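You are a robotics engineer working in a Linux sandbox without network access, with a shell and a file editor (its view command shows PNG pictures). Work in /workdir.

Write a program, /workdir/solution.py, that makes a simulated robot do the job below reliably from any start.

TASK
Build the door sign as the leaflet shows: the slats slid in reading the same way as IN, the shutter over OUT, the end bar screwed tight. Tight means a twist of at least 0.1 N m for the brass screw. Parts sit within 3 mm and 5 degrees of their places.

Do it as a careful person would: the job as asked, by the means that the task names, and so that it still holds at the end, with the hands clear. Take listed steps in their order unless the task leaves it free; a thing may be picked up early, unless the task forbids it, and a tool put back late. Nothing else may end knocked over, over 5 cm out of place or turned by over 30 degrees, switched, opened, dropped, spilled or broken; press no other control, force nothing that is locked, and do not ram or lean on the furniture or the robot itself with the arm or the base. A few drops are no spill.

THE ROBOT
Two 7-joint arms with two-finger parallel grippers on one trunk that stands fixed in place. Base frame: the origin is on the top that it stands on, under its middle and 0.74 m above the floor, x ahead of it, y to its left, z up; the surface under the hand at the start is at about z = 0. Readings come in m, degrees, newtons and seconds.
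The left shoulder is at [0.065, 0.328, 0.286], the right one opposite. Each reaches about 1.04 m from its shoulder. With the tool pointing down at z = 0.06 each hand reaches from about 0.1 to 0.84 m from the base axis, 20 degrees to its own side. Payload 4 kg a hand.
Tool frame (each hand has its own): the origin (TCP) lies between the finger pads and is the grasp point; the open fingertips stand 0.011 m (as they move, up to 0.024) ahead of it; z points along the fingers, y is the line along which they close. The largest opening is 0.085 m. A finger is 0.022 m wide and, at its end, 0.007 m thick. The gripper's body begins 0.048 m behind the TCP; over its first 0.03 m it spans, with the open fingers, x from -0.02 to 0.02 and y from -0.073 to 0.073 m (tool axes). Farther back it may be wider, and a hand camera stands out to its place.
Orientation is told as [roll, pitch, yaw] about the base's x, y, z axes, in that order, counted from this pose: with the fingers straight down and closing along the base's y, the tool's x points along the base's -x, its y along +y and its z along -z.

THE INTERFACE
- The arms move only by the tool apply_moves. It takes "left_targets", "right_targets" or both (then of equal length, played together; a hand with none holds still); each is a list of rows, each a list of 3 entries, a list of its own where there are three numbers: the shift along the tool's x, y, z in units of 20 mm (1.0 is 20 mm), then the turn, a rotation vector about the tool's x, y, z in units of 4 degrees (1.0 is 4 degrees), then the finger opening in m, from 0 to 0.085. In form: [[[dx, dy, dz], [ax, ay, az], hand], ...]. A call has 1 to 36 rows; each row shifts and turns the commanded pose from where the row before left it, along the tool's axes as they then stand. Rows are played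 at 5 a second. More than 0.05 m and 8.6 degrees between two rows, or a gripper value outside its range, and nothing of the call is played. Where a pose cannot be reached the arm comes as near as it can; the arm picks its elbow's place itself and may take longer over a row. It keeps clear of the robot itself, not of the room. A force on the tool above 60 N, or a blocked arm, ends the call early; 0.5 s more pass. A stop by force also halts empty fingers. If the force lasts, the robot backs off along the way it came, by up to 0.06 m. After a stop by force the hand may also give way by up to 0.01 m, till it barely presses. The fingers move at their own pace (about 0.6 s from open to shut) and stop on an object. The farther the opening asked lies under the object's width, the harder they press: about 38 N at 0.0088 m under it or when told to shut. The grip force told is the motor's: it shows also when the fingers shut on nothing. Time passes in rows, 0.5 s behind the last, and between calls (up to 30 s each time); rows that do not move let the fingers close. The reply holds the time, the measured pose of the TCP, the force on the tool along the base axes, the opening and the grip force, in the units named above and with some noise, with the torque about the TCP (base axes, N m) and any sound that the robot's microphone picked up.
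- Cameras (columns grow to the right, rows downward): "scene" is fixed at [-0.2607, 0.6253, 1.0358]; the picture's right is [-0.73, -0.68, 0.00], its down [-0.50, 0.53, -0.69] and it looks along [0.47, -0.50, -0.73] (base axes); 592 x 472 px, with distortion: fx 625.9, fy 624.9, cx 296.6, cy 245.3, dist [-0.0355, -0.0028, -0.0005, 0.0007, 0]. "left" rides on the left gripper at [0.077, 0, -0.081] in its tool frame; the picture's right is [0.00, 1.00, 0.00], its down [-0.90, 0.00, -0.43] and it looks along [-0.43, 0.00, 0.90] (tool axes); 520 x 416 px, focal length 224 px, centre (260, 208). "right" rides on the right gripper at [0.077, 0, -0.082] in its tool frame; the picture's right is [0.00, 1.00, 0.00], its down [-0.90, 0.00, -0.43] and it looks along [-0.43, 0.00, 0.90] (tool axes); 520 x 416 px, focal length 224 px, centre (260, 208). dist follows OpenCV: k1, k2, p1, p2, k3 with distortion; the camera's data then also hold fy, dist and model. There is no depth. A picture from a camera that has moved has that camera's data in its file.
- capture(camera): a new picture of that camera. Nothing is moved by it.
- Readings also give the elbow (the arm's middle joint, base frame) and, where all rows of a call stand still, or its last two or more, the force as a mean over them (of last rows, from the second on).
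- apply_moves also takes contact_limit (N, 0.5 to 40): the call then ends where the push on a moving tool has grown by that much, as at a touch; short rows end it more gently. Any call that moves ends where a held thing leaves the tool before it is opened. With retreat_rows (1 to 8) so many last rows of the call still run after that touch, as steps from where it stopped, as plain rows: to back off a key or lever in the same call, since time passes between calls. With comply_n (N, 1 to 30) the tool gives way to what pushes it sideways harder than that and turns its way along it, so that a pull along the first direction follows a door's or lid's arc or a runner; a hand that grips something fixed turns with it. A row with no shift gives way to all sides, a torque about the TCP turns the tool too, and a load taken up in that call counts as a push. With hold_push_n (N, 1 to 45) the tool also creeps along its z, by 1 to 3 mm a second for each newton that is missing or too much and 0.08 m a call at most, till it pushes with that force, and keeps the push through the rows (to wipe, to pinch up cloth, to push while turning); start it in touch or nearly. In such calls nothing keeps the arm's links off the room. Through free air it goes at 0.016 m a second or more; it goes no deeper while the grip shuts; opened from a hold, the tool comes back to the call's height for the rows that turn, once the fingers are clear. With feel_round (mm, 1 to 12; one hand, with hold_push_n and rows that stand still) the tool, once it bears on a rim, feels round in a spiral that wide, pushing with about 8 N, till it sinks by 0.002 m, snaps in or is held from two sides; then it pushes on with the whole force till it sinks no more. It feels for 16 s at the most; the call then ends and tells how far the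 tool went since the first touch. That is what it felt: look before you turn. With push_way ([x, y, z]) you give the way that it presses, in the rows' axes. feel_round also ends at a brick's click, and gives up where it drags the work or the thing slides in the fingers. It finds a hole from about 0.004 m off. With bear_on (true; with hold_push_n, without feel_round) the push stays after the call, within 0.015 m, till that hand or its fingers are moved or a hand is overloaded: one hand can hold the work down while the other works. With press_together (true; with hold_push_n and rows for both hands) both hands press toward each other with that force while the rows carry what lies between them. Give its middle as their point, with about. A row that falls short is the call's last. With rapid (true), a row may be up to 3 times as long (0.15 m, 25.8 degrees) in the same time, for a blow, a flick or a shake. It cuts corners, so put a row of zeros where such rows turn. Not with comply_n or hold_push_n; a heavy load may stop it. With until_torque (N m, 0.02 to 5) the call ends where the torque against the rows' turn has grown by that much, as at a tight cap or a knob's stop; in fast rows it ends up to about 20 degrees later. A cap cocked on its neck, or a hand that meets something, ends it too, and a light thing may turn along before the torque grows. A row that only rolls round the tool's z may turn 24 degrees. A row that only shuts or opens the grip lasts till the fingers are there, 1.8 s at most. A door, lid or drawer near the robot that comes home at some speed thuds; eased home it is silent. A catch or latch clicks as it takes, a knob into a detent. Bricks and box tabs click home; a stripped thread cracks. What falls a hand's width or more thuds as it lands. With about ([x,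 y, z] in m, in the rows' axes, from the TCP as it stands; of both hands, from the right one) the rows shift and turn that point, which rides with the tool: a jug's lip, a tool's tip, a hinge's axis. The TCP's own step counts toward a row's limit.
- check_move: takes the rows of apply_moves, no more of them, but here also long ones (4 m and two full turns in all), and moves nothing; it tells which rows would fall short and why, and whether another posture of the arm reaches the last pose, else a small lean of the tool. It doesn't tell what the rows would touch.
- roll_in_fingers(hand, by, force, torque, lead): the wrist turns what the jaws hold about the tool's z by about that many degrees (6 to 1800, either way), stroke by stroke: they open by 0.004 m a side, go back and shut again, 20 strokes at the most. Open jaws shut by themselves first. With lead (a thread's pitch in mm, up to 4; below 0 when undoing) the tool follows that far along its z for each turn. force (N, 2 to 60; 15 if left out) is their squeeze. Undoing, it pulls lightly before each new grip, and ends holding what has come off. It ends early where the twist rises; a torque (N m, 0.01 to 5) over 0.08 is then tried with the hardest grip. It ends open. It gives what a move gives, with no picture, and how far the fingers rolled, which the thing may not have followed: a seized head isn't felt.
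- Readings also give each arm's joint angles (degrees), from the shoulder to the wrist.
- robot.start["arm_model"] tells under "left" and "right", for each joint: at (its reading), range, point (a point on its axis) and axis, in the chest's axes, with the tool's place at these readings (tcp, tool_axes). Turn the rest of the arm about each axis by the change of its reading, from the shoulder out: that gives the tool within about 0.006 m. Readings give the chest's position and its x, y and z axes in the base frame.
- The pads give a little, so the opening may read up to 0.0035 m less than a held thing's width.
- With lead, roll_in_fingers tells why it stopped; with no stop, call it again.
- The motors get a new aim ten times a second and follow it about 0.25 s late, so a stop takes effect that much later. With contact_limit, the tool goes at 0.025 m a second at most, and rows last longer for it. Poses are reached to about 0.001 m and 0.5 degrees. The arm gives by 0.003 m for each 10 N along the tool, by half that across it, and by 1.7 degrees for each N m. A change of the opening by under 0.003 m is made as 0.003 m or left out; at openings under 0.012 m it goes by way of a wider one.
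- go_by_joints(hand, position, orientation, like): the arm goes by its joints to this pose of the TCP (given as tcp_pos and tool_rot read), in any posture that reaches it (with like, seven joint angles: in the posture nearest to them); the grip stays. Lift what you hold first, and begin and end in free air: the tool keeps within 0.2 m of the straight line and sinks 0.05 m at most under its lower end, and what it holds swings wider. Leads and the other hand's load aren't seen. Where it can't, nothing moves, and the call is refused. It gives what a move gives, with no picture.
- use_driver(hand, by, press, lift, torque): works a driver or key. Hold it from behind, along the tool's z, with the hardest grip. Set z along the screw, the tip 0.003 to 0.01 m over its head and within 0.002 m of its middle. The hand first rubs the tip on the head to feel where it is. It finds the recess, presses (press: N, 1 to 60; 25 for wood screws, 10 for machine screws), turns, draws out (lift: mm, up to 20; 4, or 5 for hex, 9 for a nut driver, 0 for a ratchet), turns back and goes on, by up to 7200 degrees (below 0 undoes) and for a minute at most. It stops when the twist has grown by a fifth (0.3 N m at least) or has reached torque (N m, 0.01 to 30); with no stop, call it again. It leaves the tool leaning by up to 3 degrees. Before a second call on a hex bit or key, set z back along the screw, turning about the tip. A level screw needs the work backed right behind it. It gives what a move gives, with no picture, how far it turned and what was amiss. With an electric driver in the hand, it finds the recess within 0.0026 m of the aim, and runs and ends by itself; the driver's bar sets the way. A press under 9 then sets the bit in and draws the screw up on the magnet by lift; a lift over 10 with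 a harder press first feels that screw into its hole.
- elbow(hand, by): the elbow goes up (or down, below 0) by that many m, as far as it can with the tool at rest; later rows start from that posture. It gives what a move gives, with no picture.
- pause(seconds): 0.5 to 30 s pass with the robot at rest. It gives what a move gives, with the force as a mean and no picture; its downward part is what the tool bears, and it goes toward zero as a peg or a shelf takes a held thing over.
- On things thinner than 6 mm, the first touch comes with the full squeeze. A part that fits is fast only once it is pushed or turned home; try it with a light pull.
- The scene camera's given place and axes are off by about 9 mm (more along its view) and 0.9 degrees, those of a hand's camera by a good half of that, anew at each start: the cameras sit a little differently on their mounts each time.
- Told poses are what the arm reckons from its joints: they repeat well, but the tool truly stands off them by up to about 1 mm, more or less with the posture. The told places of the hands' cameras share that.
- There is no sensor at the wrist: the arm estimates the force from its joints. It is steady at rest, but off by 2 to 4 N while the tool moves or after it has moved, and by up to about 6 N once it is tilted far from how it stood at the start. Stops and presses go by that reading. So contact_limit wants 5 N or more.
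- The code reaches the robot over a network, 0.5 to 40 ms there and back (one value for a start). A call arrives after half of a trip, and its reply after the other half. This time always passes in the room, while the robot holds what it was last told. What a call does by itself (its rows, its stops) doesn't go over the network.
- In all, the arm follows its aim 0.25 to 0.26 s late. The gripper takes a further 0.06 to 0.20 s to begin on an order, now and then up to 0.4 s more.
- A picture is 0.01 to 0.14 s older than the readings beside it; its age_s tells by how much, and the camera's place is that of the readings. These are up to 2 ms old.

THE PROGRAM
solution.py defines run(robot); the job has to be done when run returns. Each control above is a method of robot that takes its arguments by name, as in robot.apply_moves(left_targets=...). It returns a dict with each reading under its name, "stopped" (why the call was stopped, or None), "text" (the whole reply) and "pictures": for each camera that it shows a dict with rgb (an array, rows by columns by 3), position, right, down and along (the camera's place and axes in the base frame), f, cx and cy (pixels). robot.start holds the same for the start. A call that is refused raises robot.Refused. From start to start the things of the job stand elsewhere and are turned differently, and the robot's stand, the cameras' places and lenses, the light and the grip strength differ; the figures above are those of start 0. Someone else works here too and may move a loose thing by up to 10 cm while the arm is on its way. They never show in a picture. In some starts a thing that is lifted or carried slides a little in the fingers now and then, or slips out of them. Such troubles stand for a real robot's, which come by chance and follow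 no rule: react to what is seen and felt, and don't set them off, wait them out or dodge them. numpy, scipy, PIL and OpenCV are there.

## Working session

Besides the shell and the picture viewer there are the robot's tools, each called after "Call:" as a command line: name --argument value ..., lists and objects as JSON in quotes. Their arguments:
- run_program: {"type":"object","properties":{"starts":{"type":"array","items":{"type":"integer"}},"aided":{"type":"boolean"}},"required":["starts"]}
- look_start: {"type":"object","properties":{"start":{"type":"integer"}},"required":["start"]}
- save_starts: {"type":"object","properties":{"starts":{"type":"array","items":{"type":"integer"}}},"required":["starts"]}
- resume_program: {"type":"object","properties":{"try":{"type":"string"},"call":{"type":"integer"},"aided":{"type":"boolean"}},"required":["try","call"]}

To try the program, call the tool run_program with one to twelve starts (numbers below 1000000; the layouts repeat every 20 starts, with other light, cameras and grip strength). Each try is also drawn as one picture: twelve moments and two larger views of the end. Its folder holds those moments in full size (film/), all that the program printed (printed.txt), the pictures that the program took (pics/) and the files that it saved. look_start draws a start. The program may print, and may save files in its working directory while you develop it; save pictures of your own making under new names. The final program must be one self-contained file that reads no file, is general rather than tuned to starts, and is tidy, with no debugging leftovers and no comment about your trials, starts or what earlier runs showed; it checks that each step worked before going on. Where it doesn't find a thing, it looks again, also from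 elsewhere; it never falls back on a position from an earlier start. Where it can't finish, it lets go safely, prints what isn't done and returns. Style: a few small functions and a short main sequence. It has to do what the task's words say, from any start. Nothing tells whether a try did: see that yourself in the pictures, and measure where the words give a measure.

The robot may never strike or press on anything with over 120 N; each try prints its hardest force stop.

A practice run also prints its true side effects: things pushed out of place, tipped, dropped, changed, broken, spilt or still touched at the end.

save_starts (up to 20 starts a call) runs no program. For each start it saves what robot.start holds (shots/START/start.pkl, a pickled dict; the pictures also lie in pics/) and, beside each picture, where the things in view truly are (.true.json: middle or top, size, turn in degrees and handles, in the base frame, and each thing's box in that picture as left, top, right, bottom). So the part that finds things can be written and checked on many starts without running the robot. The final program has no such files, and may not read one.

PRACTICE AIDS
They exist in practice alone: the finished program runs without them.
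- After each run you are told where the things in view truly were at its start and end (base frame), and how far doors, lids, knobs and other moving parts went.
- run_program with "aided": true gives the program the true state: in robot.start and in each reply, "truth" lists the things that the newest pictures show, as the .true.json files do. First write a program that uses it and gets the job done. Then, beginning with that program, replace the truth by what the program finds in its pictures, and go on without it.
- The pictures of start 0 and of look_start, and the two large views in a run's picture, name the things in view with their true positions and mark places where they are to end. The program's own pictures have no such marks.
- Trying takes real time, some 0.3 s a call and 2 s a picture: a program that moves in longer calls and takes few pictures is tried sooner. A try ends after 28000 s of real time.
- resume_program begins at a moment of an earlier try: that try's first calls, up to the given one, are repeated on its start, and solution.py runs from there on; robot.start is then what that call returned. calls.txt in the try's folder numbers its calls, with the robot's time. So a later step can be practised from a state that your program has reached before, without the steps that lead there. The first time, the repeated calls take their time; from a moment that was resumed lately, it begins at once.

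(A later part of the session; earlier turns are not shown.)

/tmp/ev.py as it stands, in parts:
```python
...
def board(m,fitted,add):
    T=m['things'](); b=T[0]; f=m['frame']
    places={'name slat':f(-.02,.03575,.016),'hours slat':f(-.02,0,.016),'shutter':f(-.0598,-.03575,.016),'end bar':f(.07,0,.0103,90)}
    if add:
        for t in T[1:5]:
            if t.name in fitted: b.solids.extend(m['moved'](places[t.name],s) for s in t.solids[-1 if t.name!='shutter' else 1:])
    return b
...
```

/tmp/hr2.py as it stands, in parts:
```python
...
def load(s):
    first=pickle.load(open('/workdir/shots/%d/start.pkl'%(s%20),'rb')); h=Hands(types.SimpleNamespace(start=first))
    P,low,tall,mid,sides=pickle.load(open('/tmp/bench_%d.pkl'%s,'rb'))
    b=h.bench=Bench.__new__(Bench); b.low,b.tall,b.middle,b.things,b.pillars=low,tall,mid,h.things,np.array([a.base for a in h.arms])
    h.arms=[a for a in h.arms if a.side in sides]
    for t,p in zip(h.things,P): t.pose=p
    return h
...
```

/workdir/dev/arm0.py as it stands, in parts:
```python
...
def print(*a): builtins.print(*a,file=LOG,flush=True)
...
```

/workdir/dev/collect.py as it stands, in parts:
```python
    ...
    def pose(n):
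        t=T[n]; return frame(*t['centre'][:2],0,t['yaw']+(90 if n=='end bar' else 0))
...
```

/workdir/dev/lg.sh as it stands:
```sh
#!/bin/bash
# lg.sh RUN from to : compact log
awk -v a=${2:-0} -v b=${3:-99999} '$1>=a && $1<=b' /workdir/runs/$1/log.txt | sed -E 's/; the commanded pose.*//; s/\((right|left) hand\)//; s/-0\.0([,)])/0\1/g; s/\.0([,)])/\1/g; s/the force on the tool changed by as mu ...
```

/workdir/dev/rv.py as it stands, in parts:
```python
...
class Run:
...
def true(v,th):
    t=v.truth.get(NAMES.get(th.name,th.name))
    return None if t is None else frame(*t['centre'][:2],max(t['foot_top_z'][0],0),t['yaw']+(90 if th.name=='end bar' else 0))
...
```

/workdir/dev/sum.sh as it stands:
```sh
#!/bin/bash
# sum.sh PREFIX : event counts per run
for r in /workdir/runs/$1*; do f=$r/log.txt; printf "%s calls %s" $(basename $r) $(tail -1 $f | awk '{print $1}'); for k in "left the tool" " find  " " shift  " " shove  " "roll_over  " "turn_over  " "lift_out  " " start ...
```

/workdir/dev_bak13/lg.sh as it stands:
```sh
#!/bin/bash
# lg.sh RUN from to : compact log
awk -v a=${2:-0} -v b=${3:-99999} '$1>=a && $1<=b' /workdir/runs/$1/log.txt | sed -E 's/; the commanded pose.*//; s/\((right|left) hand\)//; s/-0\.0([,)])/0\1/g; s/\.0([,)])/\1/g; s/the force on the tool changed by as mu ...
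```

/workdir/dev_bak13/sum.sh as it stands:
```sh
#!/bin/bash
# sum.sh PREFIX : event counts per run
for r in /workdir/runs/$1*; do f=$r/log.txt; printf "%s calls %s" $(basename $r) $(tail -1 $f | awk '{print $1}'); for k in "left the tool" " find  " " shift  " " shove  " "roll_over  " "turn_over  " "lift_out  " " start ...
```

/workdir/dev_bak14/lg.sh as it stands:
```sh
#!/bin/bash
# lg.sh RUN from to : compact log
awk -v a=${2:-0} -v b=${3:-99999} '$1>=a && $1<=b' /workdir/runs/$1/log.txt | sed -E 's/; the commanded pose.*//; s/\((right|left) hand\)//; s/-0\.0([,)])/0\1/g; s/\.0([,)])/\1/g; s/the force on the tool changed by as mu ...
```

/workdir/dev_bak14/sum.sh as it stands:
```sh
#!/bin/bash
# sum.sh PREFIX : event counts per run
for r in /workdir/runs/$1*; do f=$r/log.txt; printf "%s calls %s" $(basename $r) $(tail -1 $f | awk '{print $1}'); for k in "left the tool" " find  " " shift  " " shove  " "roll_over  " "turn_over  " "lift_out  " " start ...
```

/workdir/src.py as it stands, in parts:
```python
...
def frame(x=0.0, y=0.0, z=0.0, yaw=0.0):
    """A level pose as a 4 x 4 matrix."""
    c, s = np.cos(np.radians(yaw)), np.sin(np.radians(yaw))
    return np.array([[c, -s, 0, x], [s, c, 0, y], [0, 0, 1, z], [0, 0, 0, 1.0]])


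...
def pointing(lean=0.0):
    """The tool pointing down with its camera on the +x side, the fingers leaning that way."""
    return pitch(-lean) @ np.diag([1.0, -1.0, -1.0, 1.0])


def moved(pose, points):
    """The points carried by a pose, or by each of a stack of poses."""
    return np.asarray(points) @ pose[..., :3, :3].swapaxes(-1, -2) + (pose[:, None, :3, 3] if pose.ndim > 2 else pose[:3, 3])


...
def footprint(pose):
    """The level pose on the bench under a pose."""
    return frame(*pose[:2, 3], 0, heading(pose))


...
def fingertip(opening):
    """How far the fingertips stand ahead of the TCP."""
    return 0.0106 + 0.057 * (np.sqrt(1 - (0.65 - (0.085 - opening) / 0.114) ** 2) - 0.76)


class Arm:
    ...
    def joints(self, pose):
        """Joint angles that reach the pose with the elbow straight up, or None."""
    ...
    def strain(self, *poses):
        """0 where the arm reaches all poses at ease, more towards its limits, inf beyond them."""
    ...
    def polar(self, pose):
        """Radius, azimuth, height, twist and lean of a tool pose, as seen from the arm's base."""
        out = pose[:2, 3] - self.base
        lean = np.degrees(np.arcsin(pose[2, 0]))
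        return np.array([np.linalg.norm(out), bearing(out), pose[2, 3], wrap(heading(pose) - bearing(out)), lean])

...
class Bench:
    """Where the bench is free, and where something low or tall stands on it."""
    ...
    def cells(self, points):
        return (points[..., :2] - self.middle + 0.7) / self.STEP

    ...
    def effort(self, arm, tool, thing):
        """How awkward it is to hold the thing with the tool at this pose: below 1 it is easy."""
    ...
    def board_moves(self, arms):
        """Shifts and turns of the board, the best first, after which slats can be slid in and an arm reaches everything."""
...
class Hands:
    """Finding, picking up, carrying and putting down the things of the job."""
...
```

Call:
run_program --starts '[162,149,154,160,168,171,172,175,176,177,179,161]' --aided true

```text
start 162: the program ran to its end; ended at 1206 s after 733 calls; force stops 0; side effects: none; picture: runs/070_start162/film.png
truly, at the start (base frame, m): door sign board middle [0.196, 0.098, 0.012], turned 43.0 degrees; name slat middle [0.377, -0.029, 0.006], turned -132.0 degrees; hours slat middle [0.328, 0.067, 0.006], turned -146.0 degrees; shutter middle [0.08, -0.117, 0.011], turned -76.0 degrees; end bar middle [0.204, -0.158, 0.008], turned -121.0 degrees; brass screw middle [0.008, -0.08, 0.004], turned 68.0 degrees; leaflet middle [0.425, -0.185, 0.133], turned -135.0 degrees; letter c middle [0.525, 0.183, 0.008], turned -149.0 degrees; letter e middle [0.575, 0.245, 0.008], turned -129.0 degrees; cross screwdriver middle [0.351, 0.273, 0.015], turned 121.0 degrees; letter i middle [0.637, 0.296, 0.008], turned -155.0 degrees; letter a middle [0.688, 0.358, 0.008], turned -125.0 degrees; name board middle [0.621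, 0.482, 0.013], turned -135.0 degrees; insulating tape middle [0.757, 0.106, 0.01], turned 45.0 degrees; letter m middle [0.75, 0.409, 0.008], turned -140.0 degrees; screw holder middle [0.129, -0.179, 0.009], turned -135.0 degrees
truly, at the end (base frame, m): door sign board middle [0.124, 0.17, 0.012], turned -13.0 degrees; name slat middle [0.113, 0.209, 0.022], turned -13.0 degrees; hours slat middle [0.105, 0.174, 0.022], turned -13.0 degrees; shutter middle [0.057, 0.148, 0.027], turned -13.0 degrees; end bar middle [0.192, 0.154, 0.018], turned -13.0 degrees; brass screw middle [0.192, 0.154, 0.017], turned -119.0 degrees; mug middle [0.17, -0.467, 0.048], turned 85.0 degrees; screw holder middle [0.129, -0.179, 0.009], turned -135.0 degrees

start 149: the program ran to its end; ended at 1201 s after 731 calls; force stops 0; side effects: none; picture: runs/070_start149/film.png
truly, at the start (base frame, m): door sign board middle [0.2, 0.006, 0.012], turned 59.0 degrees; name slat middle [0.465, 0.142, 0.006], turned 104.0 degrees; hours slat middle [0.383, 0.068, 0.006], turned -89.0 degrees; shutter middle [0.28, -0.307, 0.011], turned 117.0 degrees; end bar middle [0.48, -0.132, 0.008], turned 12.0 degrees; brass screw middle [0.442, 0.002, 0.004], turned 28.0 degrees; screw holder middle [0.418, -0.185, 0.009], turned -90.0 degrees; mug middle [0.65, -0.36, 0.048], turned 130.0 degrees; leaflet middle [0.632, 0.02, 0.133], turned -90.0 degrees; cross screwdriver middle [0.295, 0.234, 0.015], turned 180.0 degrees; letter c middle [0.441, 0.351, 0.008], turned -104.0 degrees; letter e middle [0.433, 0.43, 0.008], turned -84.0 degrees
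truly, at the end (base frame, m): door sign board middle [0.21, 0.065, 0.012], turned 18.0 degrees; name slat middle [0.18, 0.093, 0.022], turned 18.0 degrees; hours slat middle [0.192, 0.059, 0.022], turned 18.0 degrees; shutter middle [0.164, 0.012, 0.027], turned 18.0 degrees; end bar middle [0.277, 0.087, 0.018], turned 18.0 degrees; brass screw middle [0.276, 0.087, 0.017], turned 99.0 degrees; name board middle [0.298, 0.63, 0.013], turned -90.0 degrees

start 154: the program ran to its end; ended at 972 s after 605 calls; force stops 0; side effects: none; picture: runs/070_start154/film.png
truly, at the start (base frame, m): door sign board middle [0.191, 0.093, 0.012], turned 99.0 degrees; name slat middle [0.459, 0.156, 0.006], turned -87.0 degrees; hours slat middle [0.318, 0.07, 0.006], turned -102.0 degrees; shutter middle [0.313, -0.092, 0.011], turned 178.0 degrees; end bar middle [0.398, -0.004, 0.008], turned -8.0 degrees; brass screw middle [0.475, -0.069, 0.004], turned -26.0 degrees; screw holder middle [0.418, -0.135, 0.009], turned -90.0 degrees; leaflet middle [0.609, -0.01, 0.133], turned -87.0 degrees; letter c middle [0.441, 0.401, 0.008], turned -104.0 degrees; cross screwdriver middle [0.222, 0.342, 0.015], turned -148.0 degrees; letter e middle [0.433, 0.48, 0.008], turned -84.0 degrees; letter i middle [0.441, 0.56, 0.008], turned -110.0 degrees
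truly, at the end (base frame, m): door sign board middle [0.153, -0.017, 0.012], turned 42.0 degrees; name slat middle [0.114, -0.004, 0.022], turned 43.0 degrees; hours slat middle [0.139, -0.031, 0.022], turned 43.0 degrees; shutter middle [0.133, -0.085, 0.027], turned 42.0 degrees; end bar middle [0.205, 0.03, 0.018], turned 42.0 degrees; brass screw middle [0.205, 0.03, 0.017], turned 158.0 degrees; cross screwdriver middle [0.221, 0.341, 0.015], turned -149.0 degrees; name board middle [0.298, 0.68, 0.013], turned -90.0 degrees

start 160: the program ran to its end; ended at 988 s after 576 calls; force stops 0; side effects: none; picture: runs/070_start160/film.png
truly, at the start (base frame, m): door sign board middle [0.21, 0.083, 0.012], turned -88.0 degrees; name slat middle [0.468, 0.16, 0.006], turned -90.0 degrees; hours slat middle [0.373, 0.062, 0.006], turned 118.0 degrees; shutter middle [0.34, -0.152, 0.011], turned 117.0 degrees; end bar middle [0.478, -0.025, 0.008], turned 7.0 degrees; brass screw middle [0.382, 0.208, 0.004], turned 147.0 degrees; cross screwdriver middle [0.218, 0.29, 0.015], turned -156.0 degrees; screw holder middle [0.418, -0.135, 0.009], turned -90.0 degrees; letter c middle [0.441, 0.401, 0.008], turned -104.0 degrees; leaflet middle [0.632, 0.07, 0.133], turned -90.0 degrees; letter e middle [0.433, 0.48, 0.008], turned -84.0 degrees; letter i middle [0.441, 0.56, 0.008], turned -110.0 degrees
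truly, at the end (base frame, m): door sign board middle [0.173, 0.114, 0.012], turned -88.0 degrees; name slat middle [0.208, 0.136, 0.022], turned -88.0 degrees; hours slat middle [0.172, 0.134, 0.022], turned -88.0 degrees; shutter middle [0.134, 0.173, 0.027], turned 92.0 degrees; end bar middle [0.175, 0.044, 0.018], turned 92.0 degrees; brass screw middle [0.175, 0.044, 0.017], turned -102.0 degrees; cross screwdriver middle [0.218, 0.29, 0.015], turned -157.0 degrees; name board middle [0.298, 0.68, 0.013], turned -90.0 degrees

start 168: the program ran to its end; ended at 1094 s after 643 calls; force stops 0; side effects: none; picture: runs/070_start168/film.png
truly, at the start (base frame, m): door sign board middle [0.237, 0.114, 0.012], turned -44.0 degrees; name slat middle [0.489, 0.054, 0.006], turned 87.0 degrees; hours slat middle [0.431, 0.213, 0.006], turned -93.0 degrees; shutter middle [0.178, -0.135, 0.011], turned 107.0 degrees; end bar middle [0.327, -0.24, 0.008], turned -143.0 degrees; brass screw middle [0.404, -0.043, 0.004], turned -77.0 degrees; letter c middle [0.441, 0.401, 0.008], turned -104.0 degrees; letter e middle [0.433, 0.48, 0.008], turned -84.0 degrees; screw holder middle [0.418, -0.135, 0.009], turned -90.0 degrees; letter i middle [0.441, 0.56, 0.008], turned -110.0 degrees; cross screwdriver middle [0.268, 0.346, 0.015], turned -145.0 degrees; insulating tape middle [0.66, 0.51, 0.01], turned 90.0 degrees; leaflet middle [0.636, 0.096, 0.133], turned -90.0 degrees; letter a middle [0.433, 0.64, 0.008], turned -80.0 degrees; steel parts dish middle [0.64, 0.68, 0.021], turned 90.0 degrees
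truly, at the end (base frame, m): door sign board middle [0.252, 0.138, 0.012], turned -36.0 degrees; name slat middle [0.258, 0.178, 0.022], turned -36.0 degrees; hours slat middle [0.236, 0.149, 0.022], turned -36.0 degrees; shutter middle [0.182, 0.144, 0.027], turned -36.0 degrees; end bar middle [0.309, 0.097, 0.018], turned 144.0 degrees; brass screw middle [0.309, 0.097, 0.017], turned -127.0 degrees; cross screwdriver middle [0.269, 0.345, 0.015], turned -146.0 degrees; name board middle [0.298, 0.68, 0.013], turned -90.0 degrees

start 171: the program ran to its end; ended at 935 s after 536 calls; force stops 0; side effects: none; picture: runs/070_start171/film.png
truly, at the start (base frame, m): door sign board middle [0.243, 0.131, 0.012], turned -104.0 degrees; name slat middle [0.462, 0.129, 0.006], turned -86.0 degrees; hours slat middle [0.373, 0.165, 0.006], turned -99.0 degrees; shutter middle [0.307, -0.108, 0.011], turned -82.0 degrees; end bar middle [0.335, -0.227, 0.008], turned 145.0 degrees; brass screw middle [0.543, -0.194, 0.004], turned 66.0 degrees; cross screwdriver middle [0.381, 0.303, 0.015], turned 178.0 degrees; letter c middle [0.441, 0.401, 0.008], turned -104.0 degrees; screw holder middle [0.418, -0.135, 0.009], turned -90.0 degrees; letter e middle [0.433, 0.48, 0.008], turned -84.0 degrees; leaflet middle [0.623, 0.075, 0.133], turned -92.0 degrees; letter i middle [0.441, 0.56, 0.008], turned -110.0 degrees; insulating tape middle [0.66, 0.51, 0.01], turned 90.0 degrees; letter a middle [0.433, 0.64, 0.008], turned -80.0 degrees
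truly, at the end (base frame, m): door sign board middle [0.254, 0.133, 0.012], turned -111.0 degrees; name slat middle [0.295, 0.139, 0.022], turned -111.0 degrees; hours slat middle [0.261, 0.151, 0.022], turned -111.0 degrees; shutter middle [0.242, 0.202, 0.027], turned -111.0 degrees; end bar middle [0.229, 0.068, 0.018], turned -111.0 degrees; brass screw middle [0.229, 0.068, 0.017], turned 142.0 degrees; name board middle [0.298, 0.68, 0.013], turned -90.0 degrees

start 172: the program ran to its end; ended at 1152 s after 660 calls; force stops 0; side effects: none; picture: runs/070_start172/film.png
truly, at the start (base frame, m): door sign board middle [0.255, 0.072, 0.012], turned -72.0 degrees; name slat middle [0.454, 0.183, 0.006], turned 94.0 degrees; hours slat middle [0.395, 0.161, 0.006], turned -91.0 degrees; shutter middle [0.281, -0.16, 0.011], turned 117.0 degrees; end bar middle [0.429, 0.006, 0.008], turned 80.0 degrees; brass screw middle [0.367, -0.085, 0.004], turned 143.0 degrees; cross screwdriver middle [0.241, 0.289, 0.015], turned -156.0 degrees; letter c middle [0.441, 0.401, 0.008], turned -104.0 degrees; screw holder middle [0.418, -0.135, 0.009], turned -90.0 degrees; leaflet middle [0.628, 0.069, 0.133], turned -90.0 degrees; letter e middle [0.433, 0.48, 0.008], turned -84.0 degrees; letter i middle [0.441, 0.56, 0.008], turned -110.0 degrees
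truly, at the end (base frame, m): door sign board middle [0.264, 0.076, 0.012], turned -80.0 degrees; name slat middle [0.296, 0.102, 0.022], turned -80.0 degrees; hours slat middle [0.26, 0.096, 0.022], turned -80.0 degrees; shutter middle [0.218, 0.13, 0.027], turned 100.0 degrees; end bar middle [0.276, 0.007, 0.018], turned 100.0 degrees; brass screw middle [0.276, 0.008, 0.017], turned 35.0 degrees; cross screwdriver middle [0.242, 0.293, 0.015], turned -161.0 degrees; name board middle [0.298, 0.68, 0.013], turned -90.0 degrees

start 175: the program ran to its end; ended at 974 s after 569 calls; force stops 0; side effects: none; picture: runs/070_start175/film.png
truly, at the start (base frame, m): door sign board middle [0.224, 0.078, 0.012], turned 8.0 degrees; name slat middle [0.478, 0.155, 0.006], turned -92.0 degrees; hours slat middle [0.41, 0.179, 0.006], turned -85.0 degrees; shutter middle [0.2, -0.054, 0.011], turned 170.0 degrees; end bar middle [0.245, -0.205, 0.008], turned 26.0 degrees; brass screw middle [0.317, -0.045, 0.004], turned 71.0 degrees; leaflet middle [0.621, 0.034, 0.133], turned -89.0 degrees; letter c middle [0.441, 0.401, 0.008], turned -104.0 degrees; screw holder middle [0.418, -0.135, 0.009], turned -90.0 degrees; cross screwdriver middle [0.271, 0.269, 0.015], turned -155.0 degrees; letter e middle [0.433, 0.48, 0.008], turned -84.0 degrees; mug middle [0.65, -0.31, 0.048], turned 130.0 degrees; insulating tape middle [0.66, 0.51, 0.01], turned 90.0 degrees; letter i middle [0.441, 0.56, 0.008], turned -110.0 degrees
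truly, at the end (base frame, m): door sign board middle [0.216, 0.092, 0.012], turned -4.0 degrees; name slat middle [0.199, 0.129, 0.022], turned -4.0 degrees; hours slat middle [0.196, 0.093, 0.022], turned -4.0 degrees; shutter middle [0.153, 0.06, 0.027], turned 176.0 degrees; end bar middle [0.286, 0.086, 0.018], turned -4.0 degrees; brass screw middle [0.286, 0.087, 0.017], turned 91.0 degrees; name board middle [0.298, 0.68, 0.013], turned -90.0 degrees; cross screwdriver middle [0.272, 0.27, 0.015], turned -155.0 degrees

start 176: the program ran to its end; ended at 1101 s after 658 calls; force stops 0; side effects: none; picture: runs/070_start176/film.png
truly, at the start (base frame, m): door sign board middle [0.262, 0.093, 0.012], turned 89.0 degrees; name slat middle [0.435, -0.072, 0.006], turned -45.0 degrees; hours slat middle [0.39, 0.181, 0.006], turned -76.0 degrees; shutter middle [0.31, -0.319, 0.011], turned -63.0 degrees; end bar middle [0.291, -0.16, 0.008], turned 134.0 degrees; brass screw middle [0.267, -0.048, 0.004], turned -94.0 degrees; letter c middle [0.441, 0.351, 0.008], turned -104.0 degrees; letter e middle [0.433, 0.43, 0.008], turned -84.0 degrees; screw holder middle [0.418, -0.185, 0.009], turned -90.0 degrees; cross screwdriver middle [0.264, 0.299, 0.015], turned -179.0 degrees; leaflet middle [0.631, 0.031, 0.133], turned -89.0 degrees; letter i middle [0.441, 0.51, 0.008], turned -110.0 degrees; insulating tape middle [0.66, 0.46, 0.01], turned 90.0 degrees; letter a middle [0.433, 0.59, 0.008], turned -80.0 degrees
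truly, at the end (base frame, m): door sign board middle [0.215, 0.144, 0.012], turned 18.0 degrees; name slat middle [0.185, 0.171, 0.022], turned 18.0 degrees; hours slat middle [0.196, 0.137, 0.022], turned 18.0 degrees; shutter middle [0.169, 0.09, 0.027], turned -162.0 degrees; end bar middle [0.282, 0.165, 0.018], turned -162.0 degrees; brass screw middle [0.281, 0.165, 0.017], turned 134.0 degrees; name board middle [0.298, 0.63, 0.013], turned -90.0 degrees; cross screwdriver middle [0.264, 0.299, 0.015], turned -179.0 degrees

start 177: the program ran to its end; ended at 1051 s after 596 calls; force stops 0; side effects: none; picture: runs/070_start177/film.png
truly, at the start (base frame, m): door sign board middle [0.213, 0.015, 0.012], turned 95.0 degrees; name slat middle [0.412, 0.131, 0.006], turned -94.0 degrees; hours slat middle [0.336, 0.038, 0.006], turned -92.0 degrees; shutter middle [0.485, -0.266, 0.011], turned -92.0 degrees; end bar middle [0.422, -0.041, 0.008], turned -178.0 degrees; brass screw middle [0.19, -0.214, 0.004], turned -155.0 degrees; leaflet middle [0.565, 0.086, 0.133], turned -86.0 degrees; letter c middle [0.391, 0.351, 0.008], turned -104.0 degrees; screw holder middle [0.368, -0.185, 0.009], turned -90.0 degrees; cross screwdriver middle [0.278, 0.261, 0.015], turned 177.0 degrees; letter e middle [0.383, 0.43, 0.008], turned -84.0 degrees; insulating tape middle [0.61, 0.46, 0.01], turned 90.0 degrees; letter i middle [0.391, 0.51, 0.008], turned -110.0 degrees; mug middle [0.6, -0.36, 0.048], turned 130.0 degrees; letter a middle [0.383, 0.59, 0.008], turned -80.0 degrees; steel parts dish middle [0.59, 0.63, 0.021], turned 90.0 degrees
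truly, at the end (base frame, m): door sign board middle [0.162, -0.005, 0.012], turned 41.0 degrees; name slat middle [0.123, 0.009, 0.022], turned 41.0 degrees; hours slat middle [0.147, -0.018, 0.022], turned 41.0 degrees; shutter middle [0.14, -0.072, 0.027], turned -139.0 degrees; end bar middle [0.215, 0.04, 0.018], turned -139.0 degrees; brass screw middle [0.215, 0.04, 0.017], turned 60.0 degrees; name board middle [0.248, 0.63, 0.013], turned -90.0 degrees; letter e middle [0.383, 0.43, 0.008], turned -84.0 degrees; cross screwdriver middle [0.278, 0.259, 0.015], turned 178.0 degrees

start 179: the program ran to its end; ended at 900 s after 536 calls; force stops 0; side effects: none; picture: runs/070_start179/film.png
truly, at the start (base frame, m): door sign board middle [0.234, 0.022, 0.012], turned -92.0 degrees; name slat middle [0.456, 0.109, 0.006], turned -88.0 degrees; hours slat middle [0.35, 0.034, 0.006], turned -88.0 degrees; shutter middle [0.446, -0.14, 0.011], turned 61.0 degrees; end bar middle [0.198, -0.135, 0.008], turned -94.0 degrees; brass screw middle [0.501, -0.05, 0.004], turned -46.0 degrees; letter c middle [0.441, 0.301, 0.008], turned -104.0 degrees; screw holder middle [0.418, -0.235, 0.009], turned -90.0 degrees; cross screwdriver middle [0.244, 0.227, 0.015], turned 155.0 degrees; leaflet middle [0.632, -0.03, 0.133], turned -90.0 degrees; letter e middle [0.433, 0.38, 0.008], turned -84.0 degrees; mug middle [0.65, -0.41, 0.048], turned 130.0 degrees; letter i middle [0.441, 0.46, 0.008], turned -110.0 degrees; insulating tape middle [0.66, 0.41, 0.01], turned 90.0 degrees
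truly, at the end (base frame, m): door sign board middle [0.222, 0.029, 0.012], turned -71.0 degrees; name slat middle [0.25, 0.059, 0.022], turned -71.0 degrees; hours slat middle [0.216, 0.046, 0.022], turned -71.0 degrees; shutter middle [0.168, 0.075, 0.027], turned 109.0 degrees; end bar middle [0.245, -0.037, 0.018], turned -71.0 degrees; brass screw middle [0.245, -0.037, 0.017], turned -176.0 degrees; name board middle [0.298, 0.58, 0.013], turned -90.0 degrees; cross screwdriver middle [0.244, 0.226, 0.015], turned 156.0 degrees

start 161: the program ran to its end; ended at 772 s after 530 calls; force stops 0; side effects: none; picture: runs/070_start161/film.png
truly, at the start (base frame, m): door sign board middle [0.157, -0.571, 0.012], turned 113.0 degrees; name slat middle [0.436, -0.445, 0.006], turned -104.0 degrees; hours slat middle [0.306, -0.578, 0.006], turned -82.0 degrees; shutter middle [0.432, -0.586, 0.011], turned -5.0 degrees; end bar middle [0.325, -0.424, 0.008], turned 134.0 degrees; brass screw middle [0.398, -0.844, 0.004], turned -90.0 degrees; letter i middle [0.441, -0.04, 0.008], turned -110.0 degrees; letter a middle [0.433, 0.04, 0.008], turned -80.0 degrees; name board middle [0.298, 0.08, 0.013], turned -90.0 degrees; letter e middle [0.433, -0.12, 0.008], turned -84.0 degrees; letter m middle [0.441, 0.12, 0.008], turned -95.0 degrees; letter c middle [0.441, -0.199, 0.008], turned -104.0 degrees; letter s middle [0.433, 0.2, 0.008], turned -75.0 degrees; steel parts dish middle [0.64, 0.08, 0.021], turned 90.0 degrees; cross screwdriver middle [0.338, -0.293, 0.015], turned 162.0 degrees; insulating tape middle [0.66, -0.09, 0.01], turned 90.0 degrees
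truly, at the end (base frame, m): door sign board middle [0.08, -0.512, 0.012], turned 113.0 degrees; name slat middle [0.369, -0.661, 0.006], turned -108.0 degrees; hours slat middle [0.306, -0.578, 0.006], turned -82.0 degrees; shutter middle [0.437, -0.621, 0.011], turned 33.0 degrees; end bar middle [0.325, -0.424, 0.008], turned 134.0 degrees; brass screw middle [0.398, -0.844, 0.004], turned -90.0 degrees
Stopped: the name slat could not be brought to the board. Not done: slide in the name slat, slide in the hours slat, slide the shutter over OUT, set the end bar, put in the screw, run the screw down, tighten the screw, make sure that the shutter still covers OUT, put the screwdriver back
```

```bash
cd /workdir; for d in runs/070_*; do echo $d $(grep END $d/log.txt | cut -c1-220); done; dev/sum.sh 070; W=170 dev/lg.sh 070_start161 0 260 | head -120
```

```text
runs/070_start149 731 1201 END na(-19.9,35.9,22.0,0.0) ho(-19.0,-0.1,22.0,0.0) sh(-60.1,-36.2,27.0,0.0) en(70.5,0.2,18.0,90.0) sc(69.6,0.5,17.0,81.0)
runs/070_start154 605 972 END na(-20.3,35.8,22.0,1.0) ho(-19.8,-1.0,22.0,1.0) sh(-60.4,-37.2,27.0,-0.0) en(70.1,0.1,18.0,90.0) sc(70.1,0.1,17.0,116.0)
runs/070_start160 576 988 END na(-20.8,35.7,22.0,0.0) ho(-20.0,-0.3,22.0,0.0) sh(-60.3,-36.9,27.0,180.0) en(70.0,-0.4,18.0,-90.0) sc(70.0,-0.4,17.0,-14.0)
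runs/070_start161 530 772 END
runs/070_start162 733 1206 END na(-19.5,35.5,22.0,0.0) ho(-19.4,-0.4,22.0,0.0) sh(-60.3,-36.5,27.0,0.0) en(69.9,-0.3,18.0,90.0) sc(69.9,-0.3,17.0,-106.0)
runs/070_start168 643 1094 END na(-18.7,35.9,22.0,-0.0) ho(-19.4,-0.5,22.0,-0.0) sh(-60.2,-36.3,27.0,-0.0) en(70.2,0.3,18.0,-90.0) sc(70.2,0.3,17.0,-91.0)
runs/070_start171 536 934 END na(-20.3,36.1,22.0,-0.0) ho(-19.3,0.1,22.0,-0.0) sh(-60.1,-35.9,27.0,-0.0) en(69.6,-0.0,18.0,90.0) sc(69.6,-0.0,17.0,-107.0)
runs/070_start172 660 1152 END na(-20.0,36.0,22.0,-0.0) ho(-20.4,-0.5,22.0,-0.0) sh(-61.2,-35.9,27.0,180.0) en(70.0,-0.2,18.0,-90.0) sc(69.1,0.0,17.0,115.0)
runs/070_start175 569 974 END na(-19.5,35.7,22.0,0.0) ho(-20.0,-0.4,22.0,0.0) sh(-60.6,-36.3,27.0,180.0) en(70.2,-1.1,18.0,90.0) sc(70.2,-0.1,17.0,95.0)
runs/070_start176 658 1101 END na(-20.2,34.9,22.0,0.0) ho(-20.2,-0.8,22.0,0.0) sh(-60.4,-37.1,27.0,-180.0) en(70.2,-0.7,18.0,-90.0) sc(69.3,-0.4,17.0,116.0) sc(94.5,132.3,15.0,163.0)
runs/070_start177 596 1051 END na(-20.2,36.2,22.0,-0.0) ho(-19.8,0.0,22.0,-0.0) sh(-60.6,-36.1,27.0,180.0) en(69.5,-0.8,18.0,-90.0) sc(69.5,-0.8,17.0,19.0)
runs/070_start179 536 900 END na(-19.2,36.2,22.0,0.0) ho(-18.0,-0.1,22.0,0.0) sh(-61.1,-36.1,27.0,180.0) en(69.9,0.3,18.0,90.0) sc(69.9,0.3,17.0,-105.0)
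070_start149 calls 731 | left the 1 | find 1 | shift 3 | shove 0 | roll_ove 0 | turn_ove 0 | lift_out 0 | start_in 3 | stroke 3 | drive 1 | put_asid 2 | steady . 1 | close_on 0 | elbow 27 | ! 1
070_start154 calls 605 | left the 0 | find 0 | shift 4 | shove 0 | roll_ove 0 | turn_ove 0 | lift_out 0 | start_in 3 | stroke 1 | drive 1 | put_asid 0 | steady . 0 | close_on 0 | elbow 33 | ! 2
070_start160 calls 576 | left the 0 | find 0 | shift 4 | shove 0 | roll_ove 0 | turn_ove 0 | lift_out 0 | start_in 3 | stroke 1 | drive 1 | put_asid 0 | steady . 0 | close_on 0 | elbow 32 | ! 1
070_start161 calls 530 | left the 0 | find 24 | shift 24 | shove 24 | roll_ove 0 | turn_ove 0 | lift_out 0 | start_in 1 | stroke 0 | drive 0 | put_asid 0 | steady . 0 | close_on 0 | elbow 19 | ! 0
070_start162 calls 733 | left the 2 | find 2 | shift 5 | shove 0 | roll_ove 0 | turn_ove 0 | lift_out 0 | start_in 5 | stroke 1 | drive 1 | put_asid 2 | steady . 1 | close_on 0 | elbow 34 | ! 2
070_start168 calls 643 | left the 2 | find 3 | shift 4 | shove 0 | roll_ove 0 | turn_ove 0 | lift_out 0 | start_in 3 | stroke 1 | drive 1 | put_asid 0 | steady . 0 | close_on 1 | elbow 27 | ! 2
070_start171 calls 536 | left the 0 | find 0 | shift 4 | shove 0 | roll_ove 0 | turn_ove 0 | lift_out 0 | start_in 3 | stroke 1 | drive 1 | put_asid 0 | steady . 0 | close_on 0 | elbow 18 | ! 0
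070_start172 calls 660 | left the 3 | find 4 | shift 5 | shove 0 | roll_ove 0 | turn_ove 0 | lift_out 0 | start_in 3 | stroke 2 | drive 1 | put_asid 0 | steady . 0 | close_on 1 | elbow 32 | ! 3
070_start175 calls 569 | left the 0 | find 1 | shift 4 | shove 0 | roll_ove 0 | turn_ove 0 | lift_out 0 | start_in 3 | stroke 1 | drive 1 | put_asid 0 | steady . 0 | close_on 1 | elbow 22 | ! 0
070_start176 calls 658 | left the 1 | find 1 | shift 3 | shove 0 | roll_ove 0 | turn_ove 0 | lift_out 0 | start_in 3 | stroke 2 | drive 1 | put_asid 2 | steady . 2 | close_on 0 | elbow 29 | ! 1
070_start177 calls 596 | left the 0 | find 0 | shift 5 | shove 0 | roll_ove 0 | turn_ove 0 | lift_out 0 | start_in 3 | stroke 1 | drive 1 | put_asid 0 | steady . 0 | close_on 0 | elbow 28 | ! 0
070_start179 calls 536 | left the 0 | find 0 | shift 3 | shove 0 | roll_ove 0 | turn_ove 0 | lift_out 0 | start_in 3 | stroke 1 | drive 1 | put_asid 0 | steady . 0 | close_on 0 | elbow 31 | ! 0
0 0 survey 
1 7 untangle L -> None left
2 13 untangle R -> None right
18 27 locate [6] board [0.3, 0.0] 0.85 0.06 OK (158.5,-570.4,0,114.1) true(0.1,1.6,12,-1.1) tilt0
26 47 calibrate R
43 68 elbow right [-39, 20, 33, 134, -21, 31, -36] 
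45 72 elbow right [-31, 20, 39, 135, -25, 31, -92] 
52 79 locate [v32] board [0.159, -0.57] 0.15 0.05 OK (162,-569.9,0,114.1) true(86.3,51.2,12,-1.1) tilt0
52 79 locate [v36] board [0.162, -0.57] 0.15 0.05 OK (152.8,-568.3,0,114) true(81.1,43.6,12,-1) tilt0
52 79 locate [v40] board [0.153, -0.568] 0.15 0.05 NO (152.8,-568.3,0,114) true(81.1,43.6,12,-1) tilt0
52 79 locate [v47] board [0.153, -0.568] 0.15 0.05 NO (152.8,-568.3,0,114) true(81.1,43.6,12,-1) tilt0
52 79 locate [v52] board [0.153, -0.568] 0.15 0.05 OK (80,-510.8,0,113.7) true(-1.1,0.5,12,-0.7) tilt0
55 88 posture right [-62, 2, 52, 123, -2, 56, 4]
64 100 elbow right [-59, 23, 32, 136, -27, 27, 44] 
70 104 elbow right [-55, 20, 36, 134, -23, 31, 11] 
73 108 elbow right [-57, 20, 31, 134, -20, 30, -22] 
75 111 elbow right [-48, 21, 38, 135, -25, 32, -77] 
77 113 elbow right [-54, 19, 30, 134, -20, 30, -98] 
84 121 locate [v55] board [0.08, -0.511] 0.15 0.05 OK (85,-511,0,113.8) true(1.1,5,12,-0.8) tilt0
84 121 locate [v59] board [0.085, -0.511] 0.15 0.05 OK (77.4,-513.3,0,113.7) true(0.2,-2.9,12,-0.7) tilt0
84 121 locate [v67] board [0.077, -0.513] 0.15 0.05 OK (81.9,-509.9,0,113.5) true(-1.1,2.6,12,-0.5) tilt0
84 121 locate [v79] board [0.082, -0.51] 0.15 0.05 OK (81.7,-513.1,0,113.6) true(1.7,1.2,12,-0.6) tilt0
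84 121 locate [v84] board [0.082, -0.513] 0.15 0.05 OK (80.3,-510.3,0,113.7) true(-1.4,1,12,-0.7) tilt0
84 121 calibrate -> [5] [-0.43, -1.475, 3.365, -0.525, -7.707, -6.503](80.2,-512,0,113.4) true(0.1,0.2,12,-0.4) tilt0
84 121 locate [8] name slat [0.08, -0.512] 0.55 0.24 OK (434.6,-444.6,0,-103.5) true(0.1,1.4,6,-0.5) tilt0
84 121 locate [8] hours slat [0.08, -0.512] 0.55 0.24 OK (306.1,-575.9,0,-82.2) true(2.1,-0.3,6,0.2) tilt0
84 121 locate [8] shutter [0.08, -0.512] 0.55 0.24 OK (431.9,-583.6,0,175.2) true(-0.3,2.4,11,179.8) tilt0
84 121 locate [8] end bar [0.08, -0.512] 0.55 0.24 OK (326.9,-417.5,0,44.8) true(-5.9,-3.2,8,179.2) tilt0
84 121 locate [8] screw [0.08, -0.512] 0.55 0.24 OK (388.4,-836.2,0,-23.7) true(0.9,-3.3,4,-66.3) tilt82
84 121 locate [8] screwdriver [0.08, -0.512] 0.55 0.24 OK (337.2,-290,0,160.3) true(-1.8,2.5,15,1.7) tilt0
84 121 clear_lane 
84 121 start_in_track name slat 0.03575 0.0005
84 121 bring name slat [[(145.3,35.8,44.5,180)]] None
84 121 shift name slat [602] -> [inf,None,None,None] 
84 121 shove name slat
89 160 find name slat
102 174 follow [v94,v98,v102] OK s0.77 (78.9,-514.1,0,113.4) true(1.5,-1.8,12,-0.4) tilt0
102 174 locate [v94,v98,v102] name slat [0.435, -0.445] 0.25 0.22 False OK (426.4,-484.8,0,-103.2) true(0.1,0.6,6,0.2) tilt0
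102 174 bring -> [R,(146.7,33.7,16.5,0)] 
102 174 bring name slat [[(145.3,35.8,44.5,180)]] None
102 174 shift name slat [618] -> [inf,None,None,None] 
102 174 shove name slat
105 184 find name slat
118 198 follow [v110,v114,v118] OK s0.74 (78.9,-513.1,0,113.4) true(0.6,-1.5,12,-0.4) tilt0
118 198 locate [v110,v114,v118] name slat [0.426, -0.485] 0.25 0.22 False OK (418.2,-513,0,75.6) true(-11.9,-1.8,6,-179.6) tilt0
118 198 bring -> [R,(144.4,36.1,16.5,0)] 
118 198 bring name slat [[(145.3,35.8,44.5,180)]] None
118 198 shift name slat [616] -> [inf,None,None,None] 
118 198 shove name slat
121 207 find name slat
134 221 follow [v126,v130,v134] OK s0.73 (78.7,-513.1,0,113.4) true(0.5,-1.6,12,-0.4) tilt0
134 221 locate [v126,v130,v134] name slat [0.418, -0.513] 0.25 0.22 False OK (402.9,-551.5,0,-107.9) true(0.1,1.2,6,-0.1) tilt0
134 221 bring -> [R,(145.2,35.7,16.5,0)] 
134 221 bring name slat [[(145.3,35.8,44.5,180)]] None
134 221 shift name slat [614] -> [inf,None,None,None] 
134 221 shove name slat
137 230 find name slat
141 236 elbow right [-52, 22, -25, 103, 11, 57, -11] 
154 248 follow [v145,v150,v154] OK s0.80 (79.1,-512.8,0,113.3) true(0.4,-1.1,12,-0.3) tilt0
154 248 locate [v145,v150,v154] name slat [0.403, -0.552] 0.25 0.22 False OK (390.6,-590,0,-108) true(-0.4,1.3,6,0) tilt0
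154 248 bring -> [R,(145.2,36.3,16.5,0)] 
154 248 bring name slat [[(145.3,35.8,44.5,180)]] None
154 248 shift name slat [612] -> [inf,None,None,None] 
154 248 shove name slat
157 257 find name slat
170 271 follow [v162,v166,v170] OK s0.82 (78.9,-512.8,0,113.4) true(0.3,-1.3,12,-0.4) tilt0
170 271 locate [v162,v166,v170] name slat [0.391, -0.59] 0.25 0.22 False OK (377.8,-629.1,0,-108.2) true(-0.4,1.2,6,0.2) tilt0
170 271 bring -> [R,(145.3,35.5,16.5,0)] 
170 271 bring name slat [[(145.3,35.8,44.5,180)]] None
170 271 shift name slat [614] -> [inf,None,None,None] 
170 271 shove name slat
173 280 find name slat
176 285 elbow right [-60, 26, -24, 99, 12, 58, -20] 
187 294 follow [v179,v183,v187] OK s0.82 (79.3,-512.5,0,113.3) true(0.2,-0.9,12,-0.3) tilt0
187 294 locate [v179,v183,v187] name slat [0.378, -0.629] 0.25 0.22 False OK (365.2,-667.8,0,-108.1) true(0,0.8,6,0.1) tilt0
187 294 bring -> [R,(145.1,36.3,16.5,0)] 
187 294 bring name slat [[(145.3,35.8,44.5,180)]] None
187 294 shift name slat [606] -> [inf,None,None,None] 
187 294 shove name slat
191 305 find name slat
204 318 follow [v196,v200,v204] OK s0.83 (78.6,-512.5,0,113.3) true(-0.1,-1.4,12,-0.3) tilt0
204 318 locate [v196,v200,v204] name slat [0.365, -0.668] 0.25 0.22 False OK (377.6,-628.3,0,-108.3) true(-0.7,1.3,6,-0.7) tilt0
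204 318 bring -> [R,(145,35.2,16.5,0)] 
204 318 bring name slat [[(145.3,35.8,44.5,180)]] None
204 318 shift name slat [612] -> [inf,None,None,None] 
204 318 shove name slat
210 332 find name slat
216 340 elbow right [-61, 26, -25, 97, 12, 60, -12] 
226 348 follow [v218,v222,v226] OK s0.84 (79.3,-512.6,0,113.4) true(0.3,-0.9,12,-0.4) tilt0
226 348 locate [v218,v222,v226] name slat [0.378, -0.628] 0.25 0.22 False OK (365,-666.7,0,-108.3) true(0,1.1,6,0.3) tilt0
226 348 bring -> [R,(145.7,36.1,16.5,-0.1)] 
226 348 bring name slat [[(145.3,35.8,44.5,180)]] None
226 348 shift name slat [606] -> [inf,None,None,None] 
226 348 shove name slat
230 360 find name slat
243 373 follow [v235,v239,v243] OK s0.84 (78.8,-512.4,0,113.4) true(-0.1,-1.2,12,-0.4) tilt0
243 373 locate [v235,v239,v243] name slat [0.365, -0.667] 0.25 0.22 False OK (377.7,-626.6,0,-108.1) true(-0.1,1.4,6,0.1) tilt0
243 373 bring -> [R,(144.9,35.5,16.5,0)] 
243 373 bring name slat [[(145.3,35.8,44.5,180)]] None
243 373 shift name slat [612] -> [inf,None,None,None] 
243 373 shove name slat
247 384 find name slat
250 388 elbow right [-60, 26, -24, 99, 12, 57, -20] 
```

View /workdir/runs/070_start161/film.png

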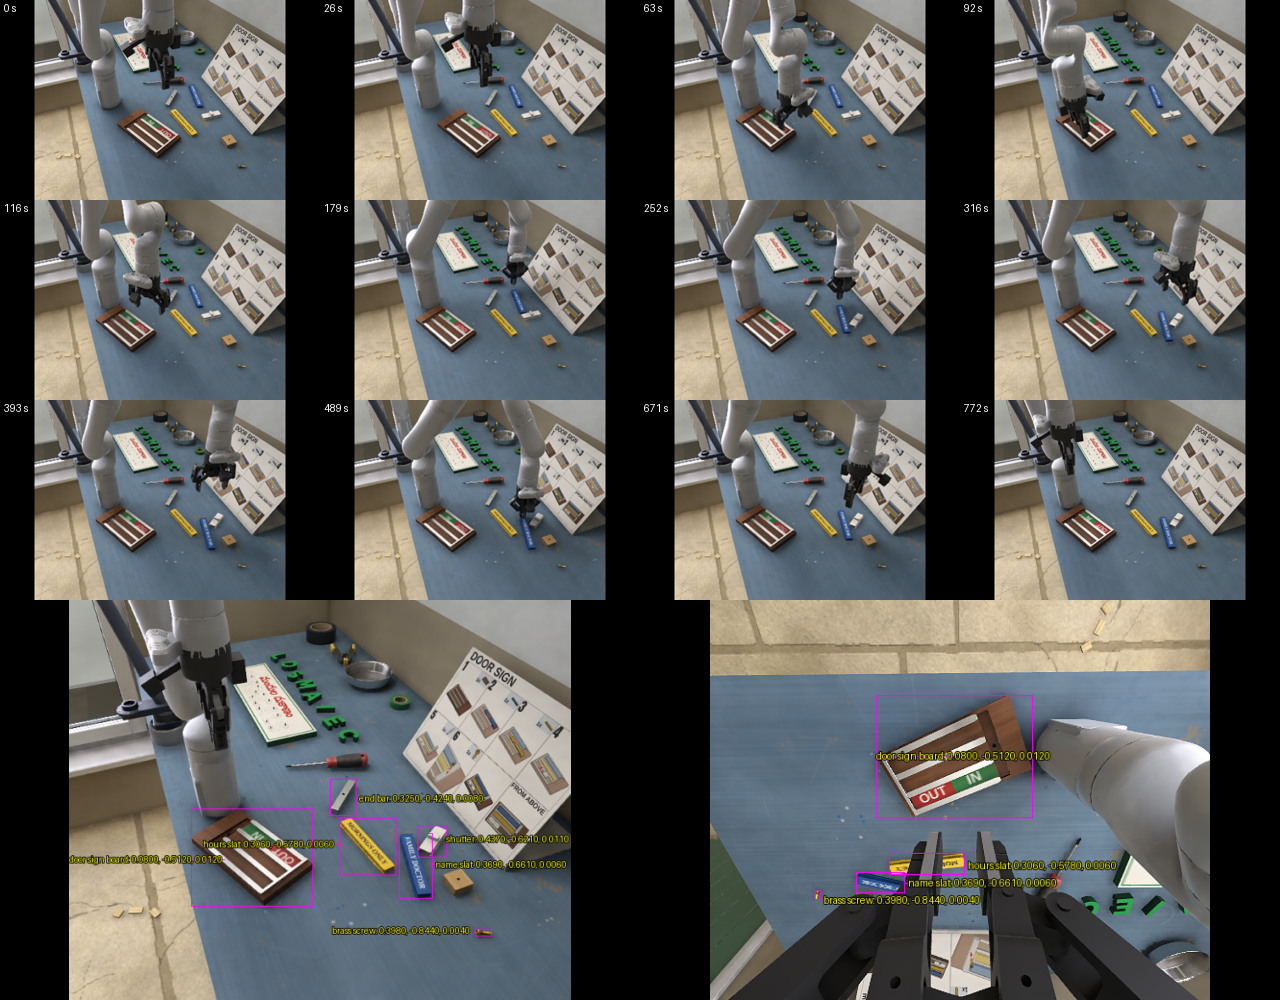

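```bash
cd /tmp; cat > c1.py <<'E'
from sv2 import *
R=Run('070_start161'); first=pickle.load(open('/workdir/shots/1/start.pkl','rb'))
h=Hands(types.SimpleNamespace(start=first))
allv=[R[v['n']] for v in R.V if v['n']<=84]
views=[v for v in allv[:6] if v.arm.side=='right']+allv[-5:]
for v in views: v.arm.mount=allv[-1].arm.mount if False else np.array([-0.43, -1.475, 3.365, -0.525, -7.707, -6.503])/1e3
for th in h.things: th.pose=footprint(true(allv[-1],th))
h.arms=h.arms[1:]; arm=h.arms[0]; print(arm.base)
h.bench=b=Bench(views,h.things,h.arms); board=h.board
moves,costs=b.board_moves(h.arms); print(moves[:5],costs[:5],[c for m,c in zip(moves,costs) if abs(m).max()<1e-6])
for x in (0.044,0,-.022,-.044,-.06,-.08):
  for yaw in (0,180):
    g=frame(x,0,.0172+fingertip(.0463),yaw)@pointing(); t=board.pose@g
    q=arm.joints(t)
    print(x,yaw,np.round(arm.polar(t),3),None if q is None else np.round(q),arm.strain(t,frame(z=.06)@t),b.effort(arm,t,board))
im=cv2.resize(np.dstack([(b.low>0)*255,(b.tall>0)*255,(b.tall>0)*255]).astype(np.uint8),(1050,1050),interpolation=0)
for th in h.things: cv2.polylines(im,[cv2.convexHull((b.cells(moved(th.pose,th.corners))*3).astype(np.int32))],True,(0,0,255))
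cv2.circle(im,tuple((b.cells(arm.base)*3).astype(int).tolist()),35,(255,0,0),2)
cv2.imwrite('/tmp/o.png',im)
if __name__=='__main__': pickle.dump((b.low,b.tall,b.middle,[t.pose for t in h.things]),open('/tmp/b161.pkl','wb'))
E
python3 c1.py
```

```text
[ 0.1 -0.3]
[[ -0.2   0.1   0.  -60. ]
 [ -0.2   0.1   0.  -90. ]
 [ -0.2   0.1   0.  -75. ]
 [ -0.2   0.1   0.  -75. ]
 [ -0.2   0.1   0.  -75. ]] [0.4 0.4 0.5 0.6 0.6] [np.float64(9.06826721600278)]
0.044 0 [   0.1  -88.9    0.  -158.1    0. ] None inf inf
0.044 180 [  0.1 -88.9   0.   21.9   0. ] None inf inf
0 0 [   0.2  -83.7    0.  -163.3    0. ] None inf inf
0 180 [  0.2 -83.7   0.   16.7   0. ] None inf inf
-0.022 0 [   0.2  -82.     0.  -165.     0. ] None inf inf
-0.022 180 [  0.2 -82.    0.   15.    0. ] None inf inf
-0.044 0 [   0.2  -80.5    0.  -166.5    0. ] None inf inf
-0.044 180 [  0.2 -80.5   0.   13.5   0. ] None inf inf
-0.06 0 [   0.2  -79.6    0.  -167.4    0. ] [ -80.   27.    0.  144.   -0.    9. -167.] 1.7459186371104247 1.7459186371104247
-0.06 180 [  0.2 -79.6   0.   12.6   0. ] [-80.  27.   0. 144.  -0.   9.  13.] 0.6957289879367451 0.6957289879367451
-0.08 0 [   0.3  -78.7    0.  -168.3    0. ] [ -79.   28.    0.  140.    0.   11. -168.] inf inf
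-0.08 180 [  0.3 -78.7   0.   11.7   0. ] [-79.  28.   0. 140.   0.  11.  12.] 0.5223615525995597 0.5223615525995597
```

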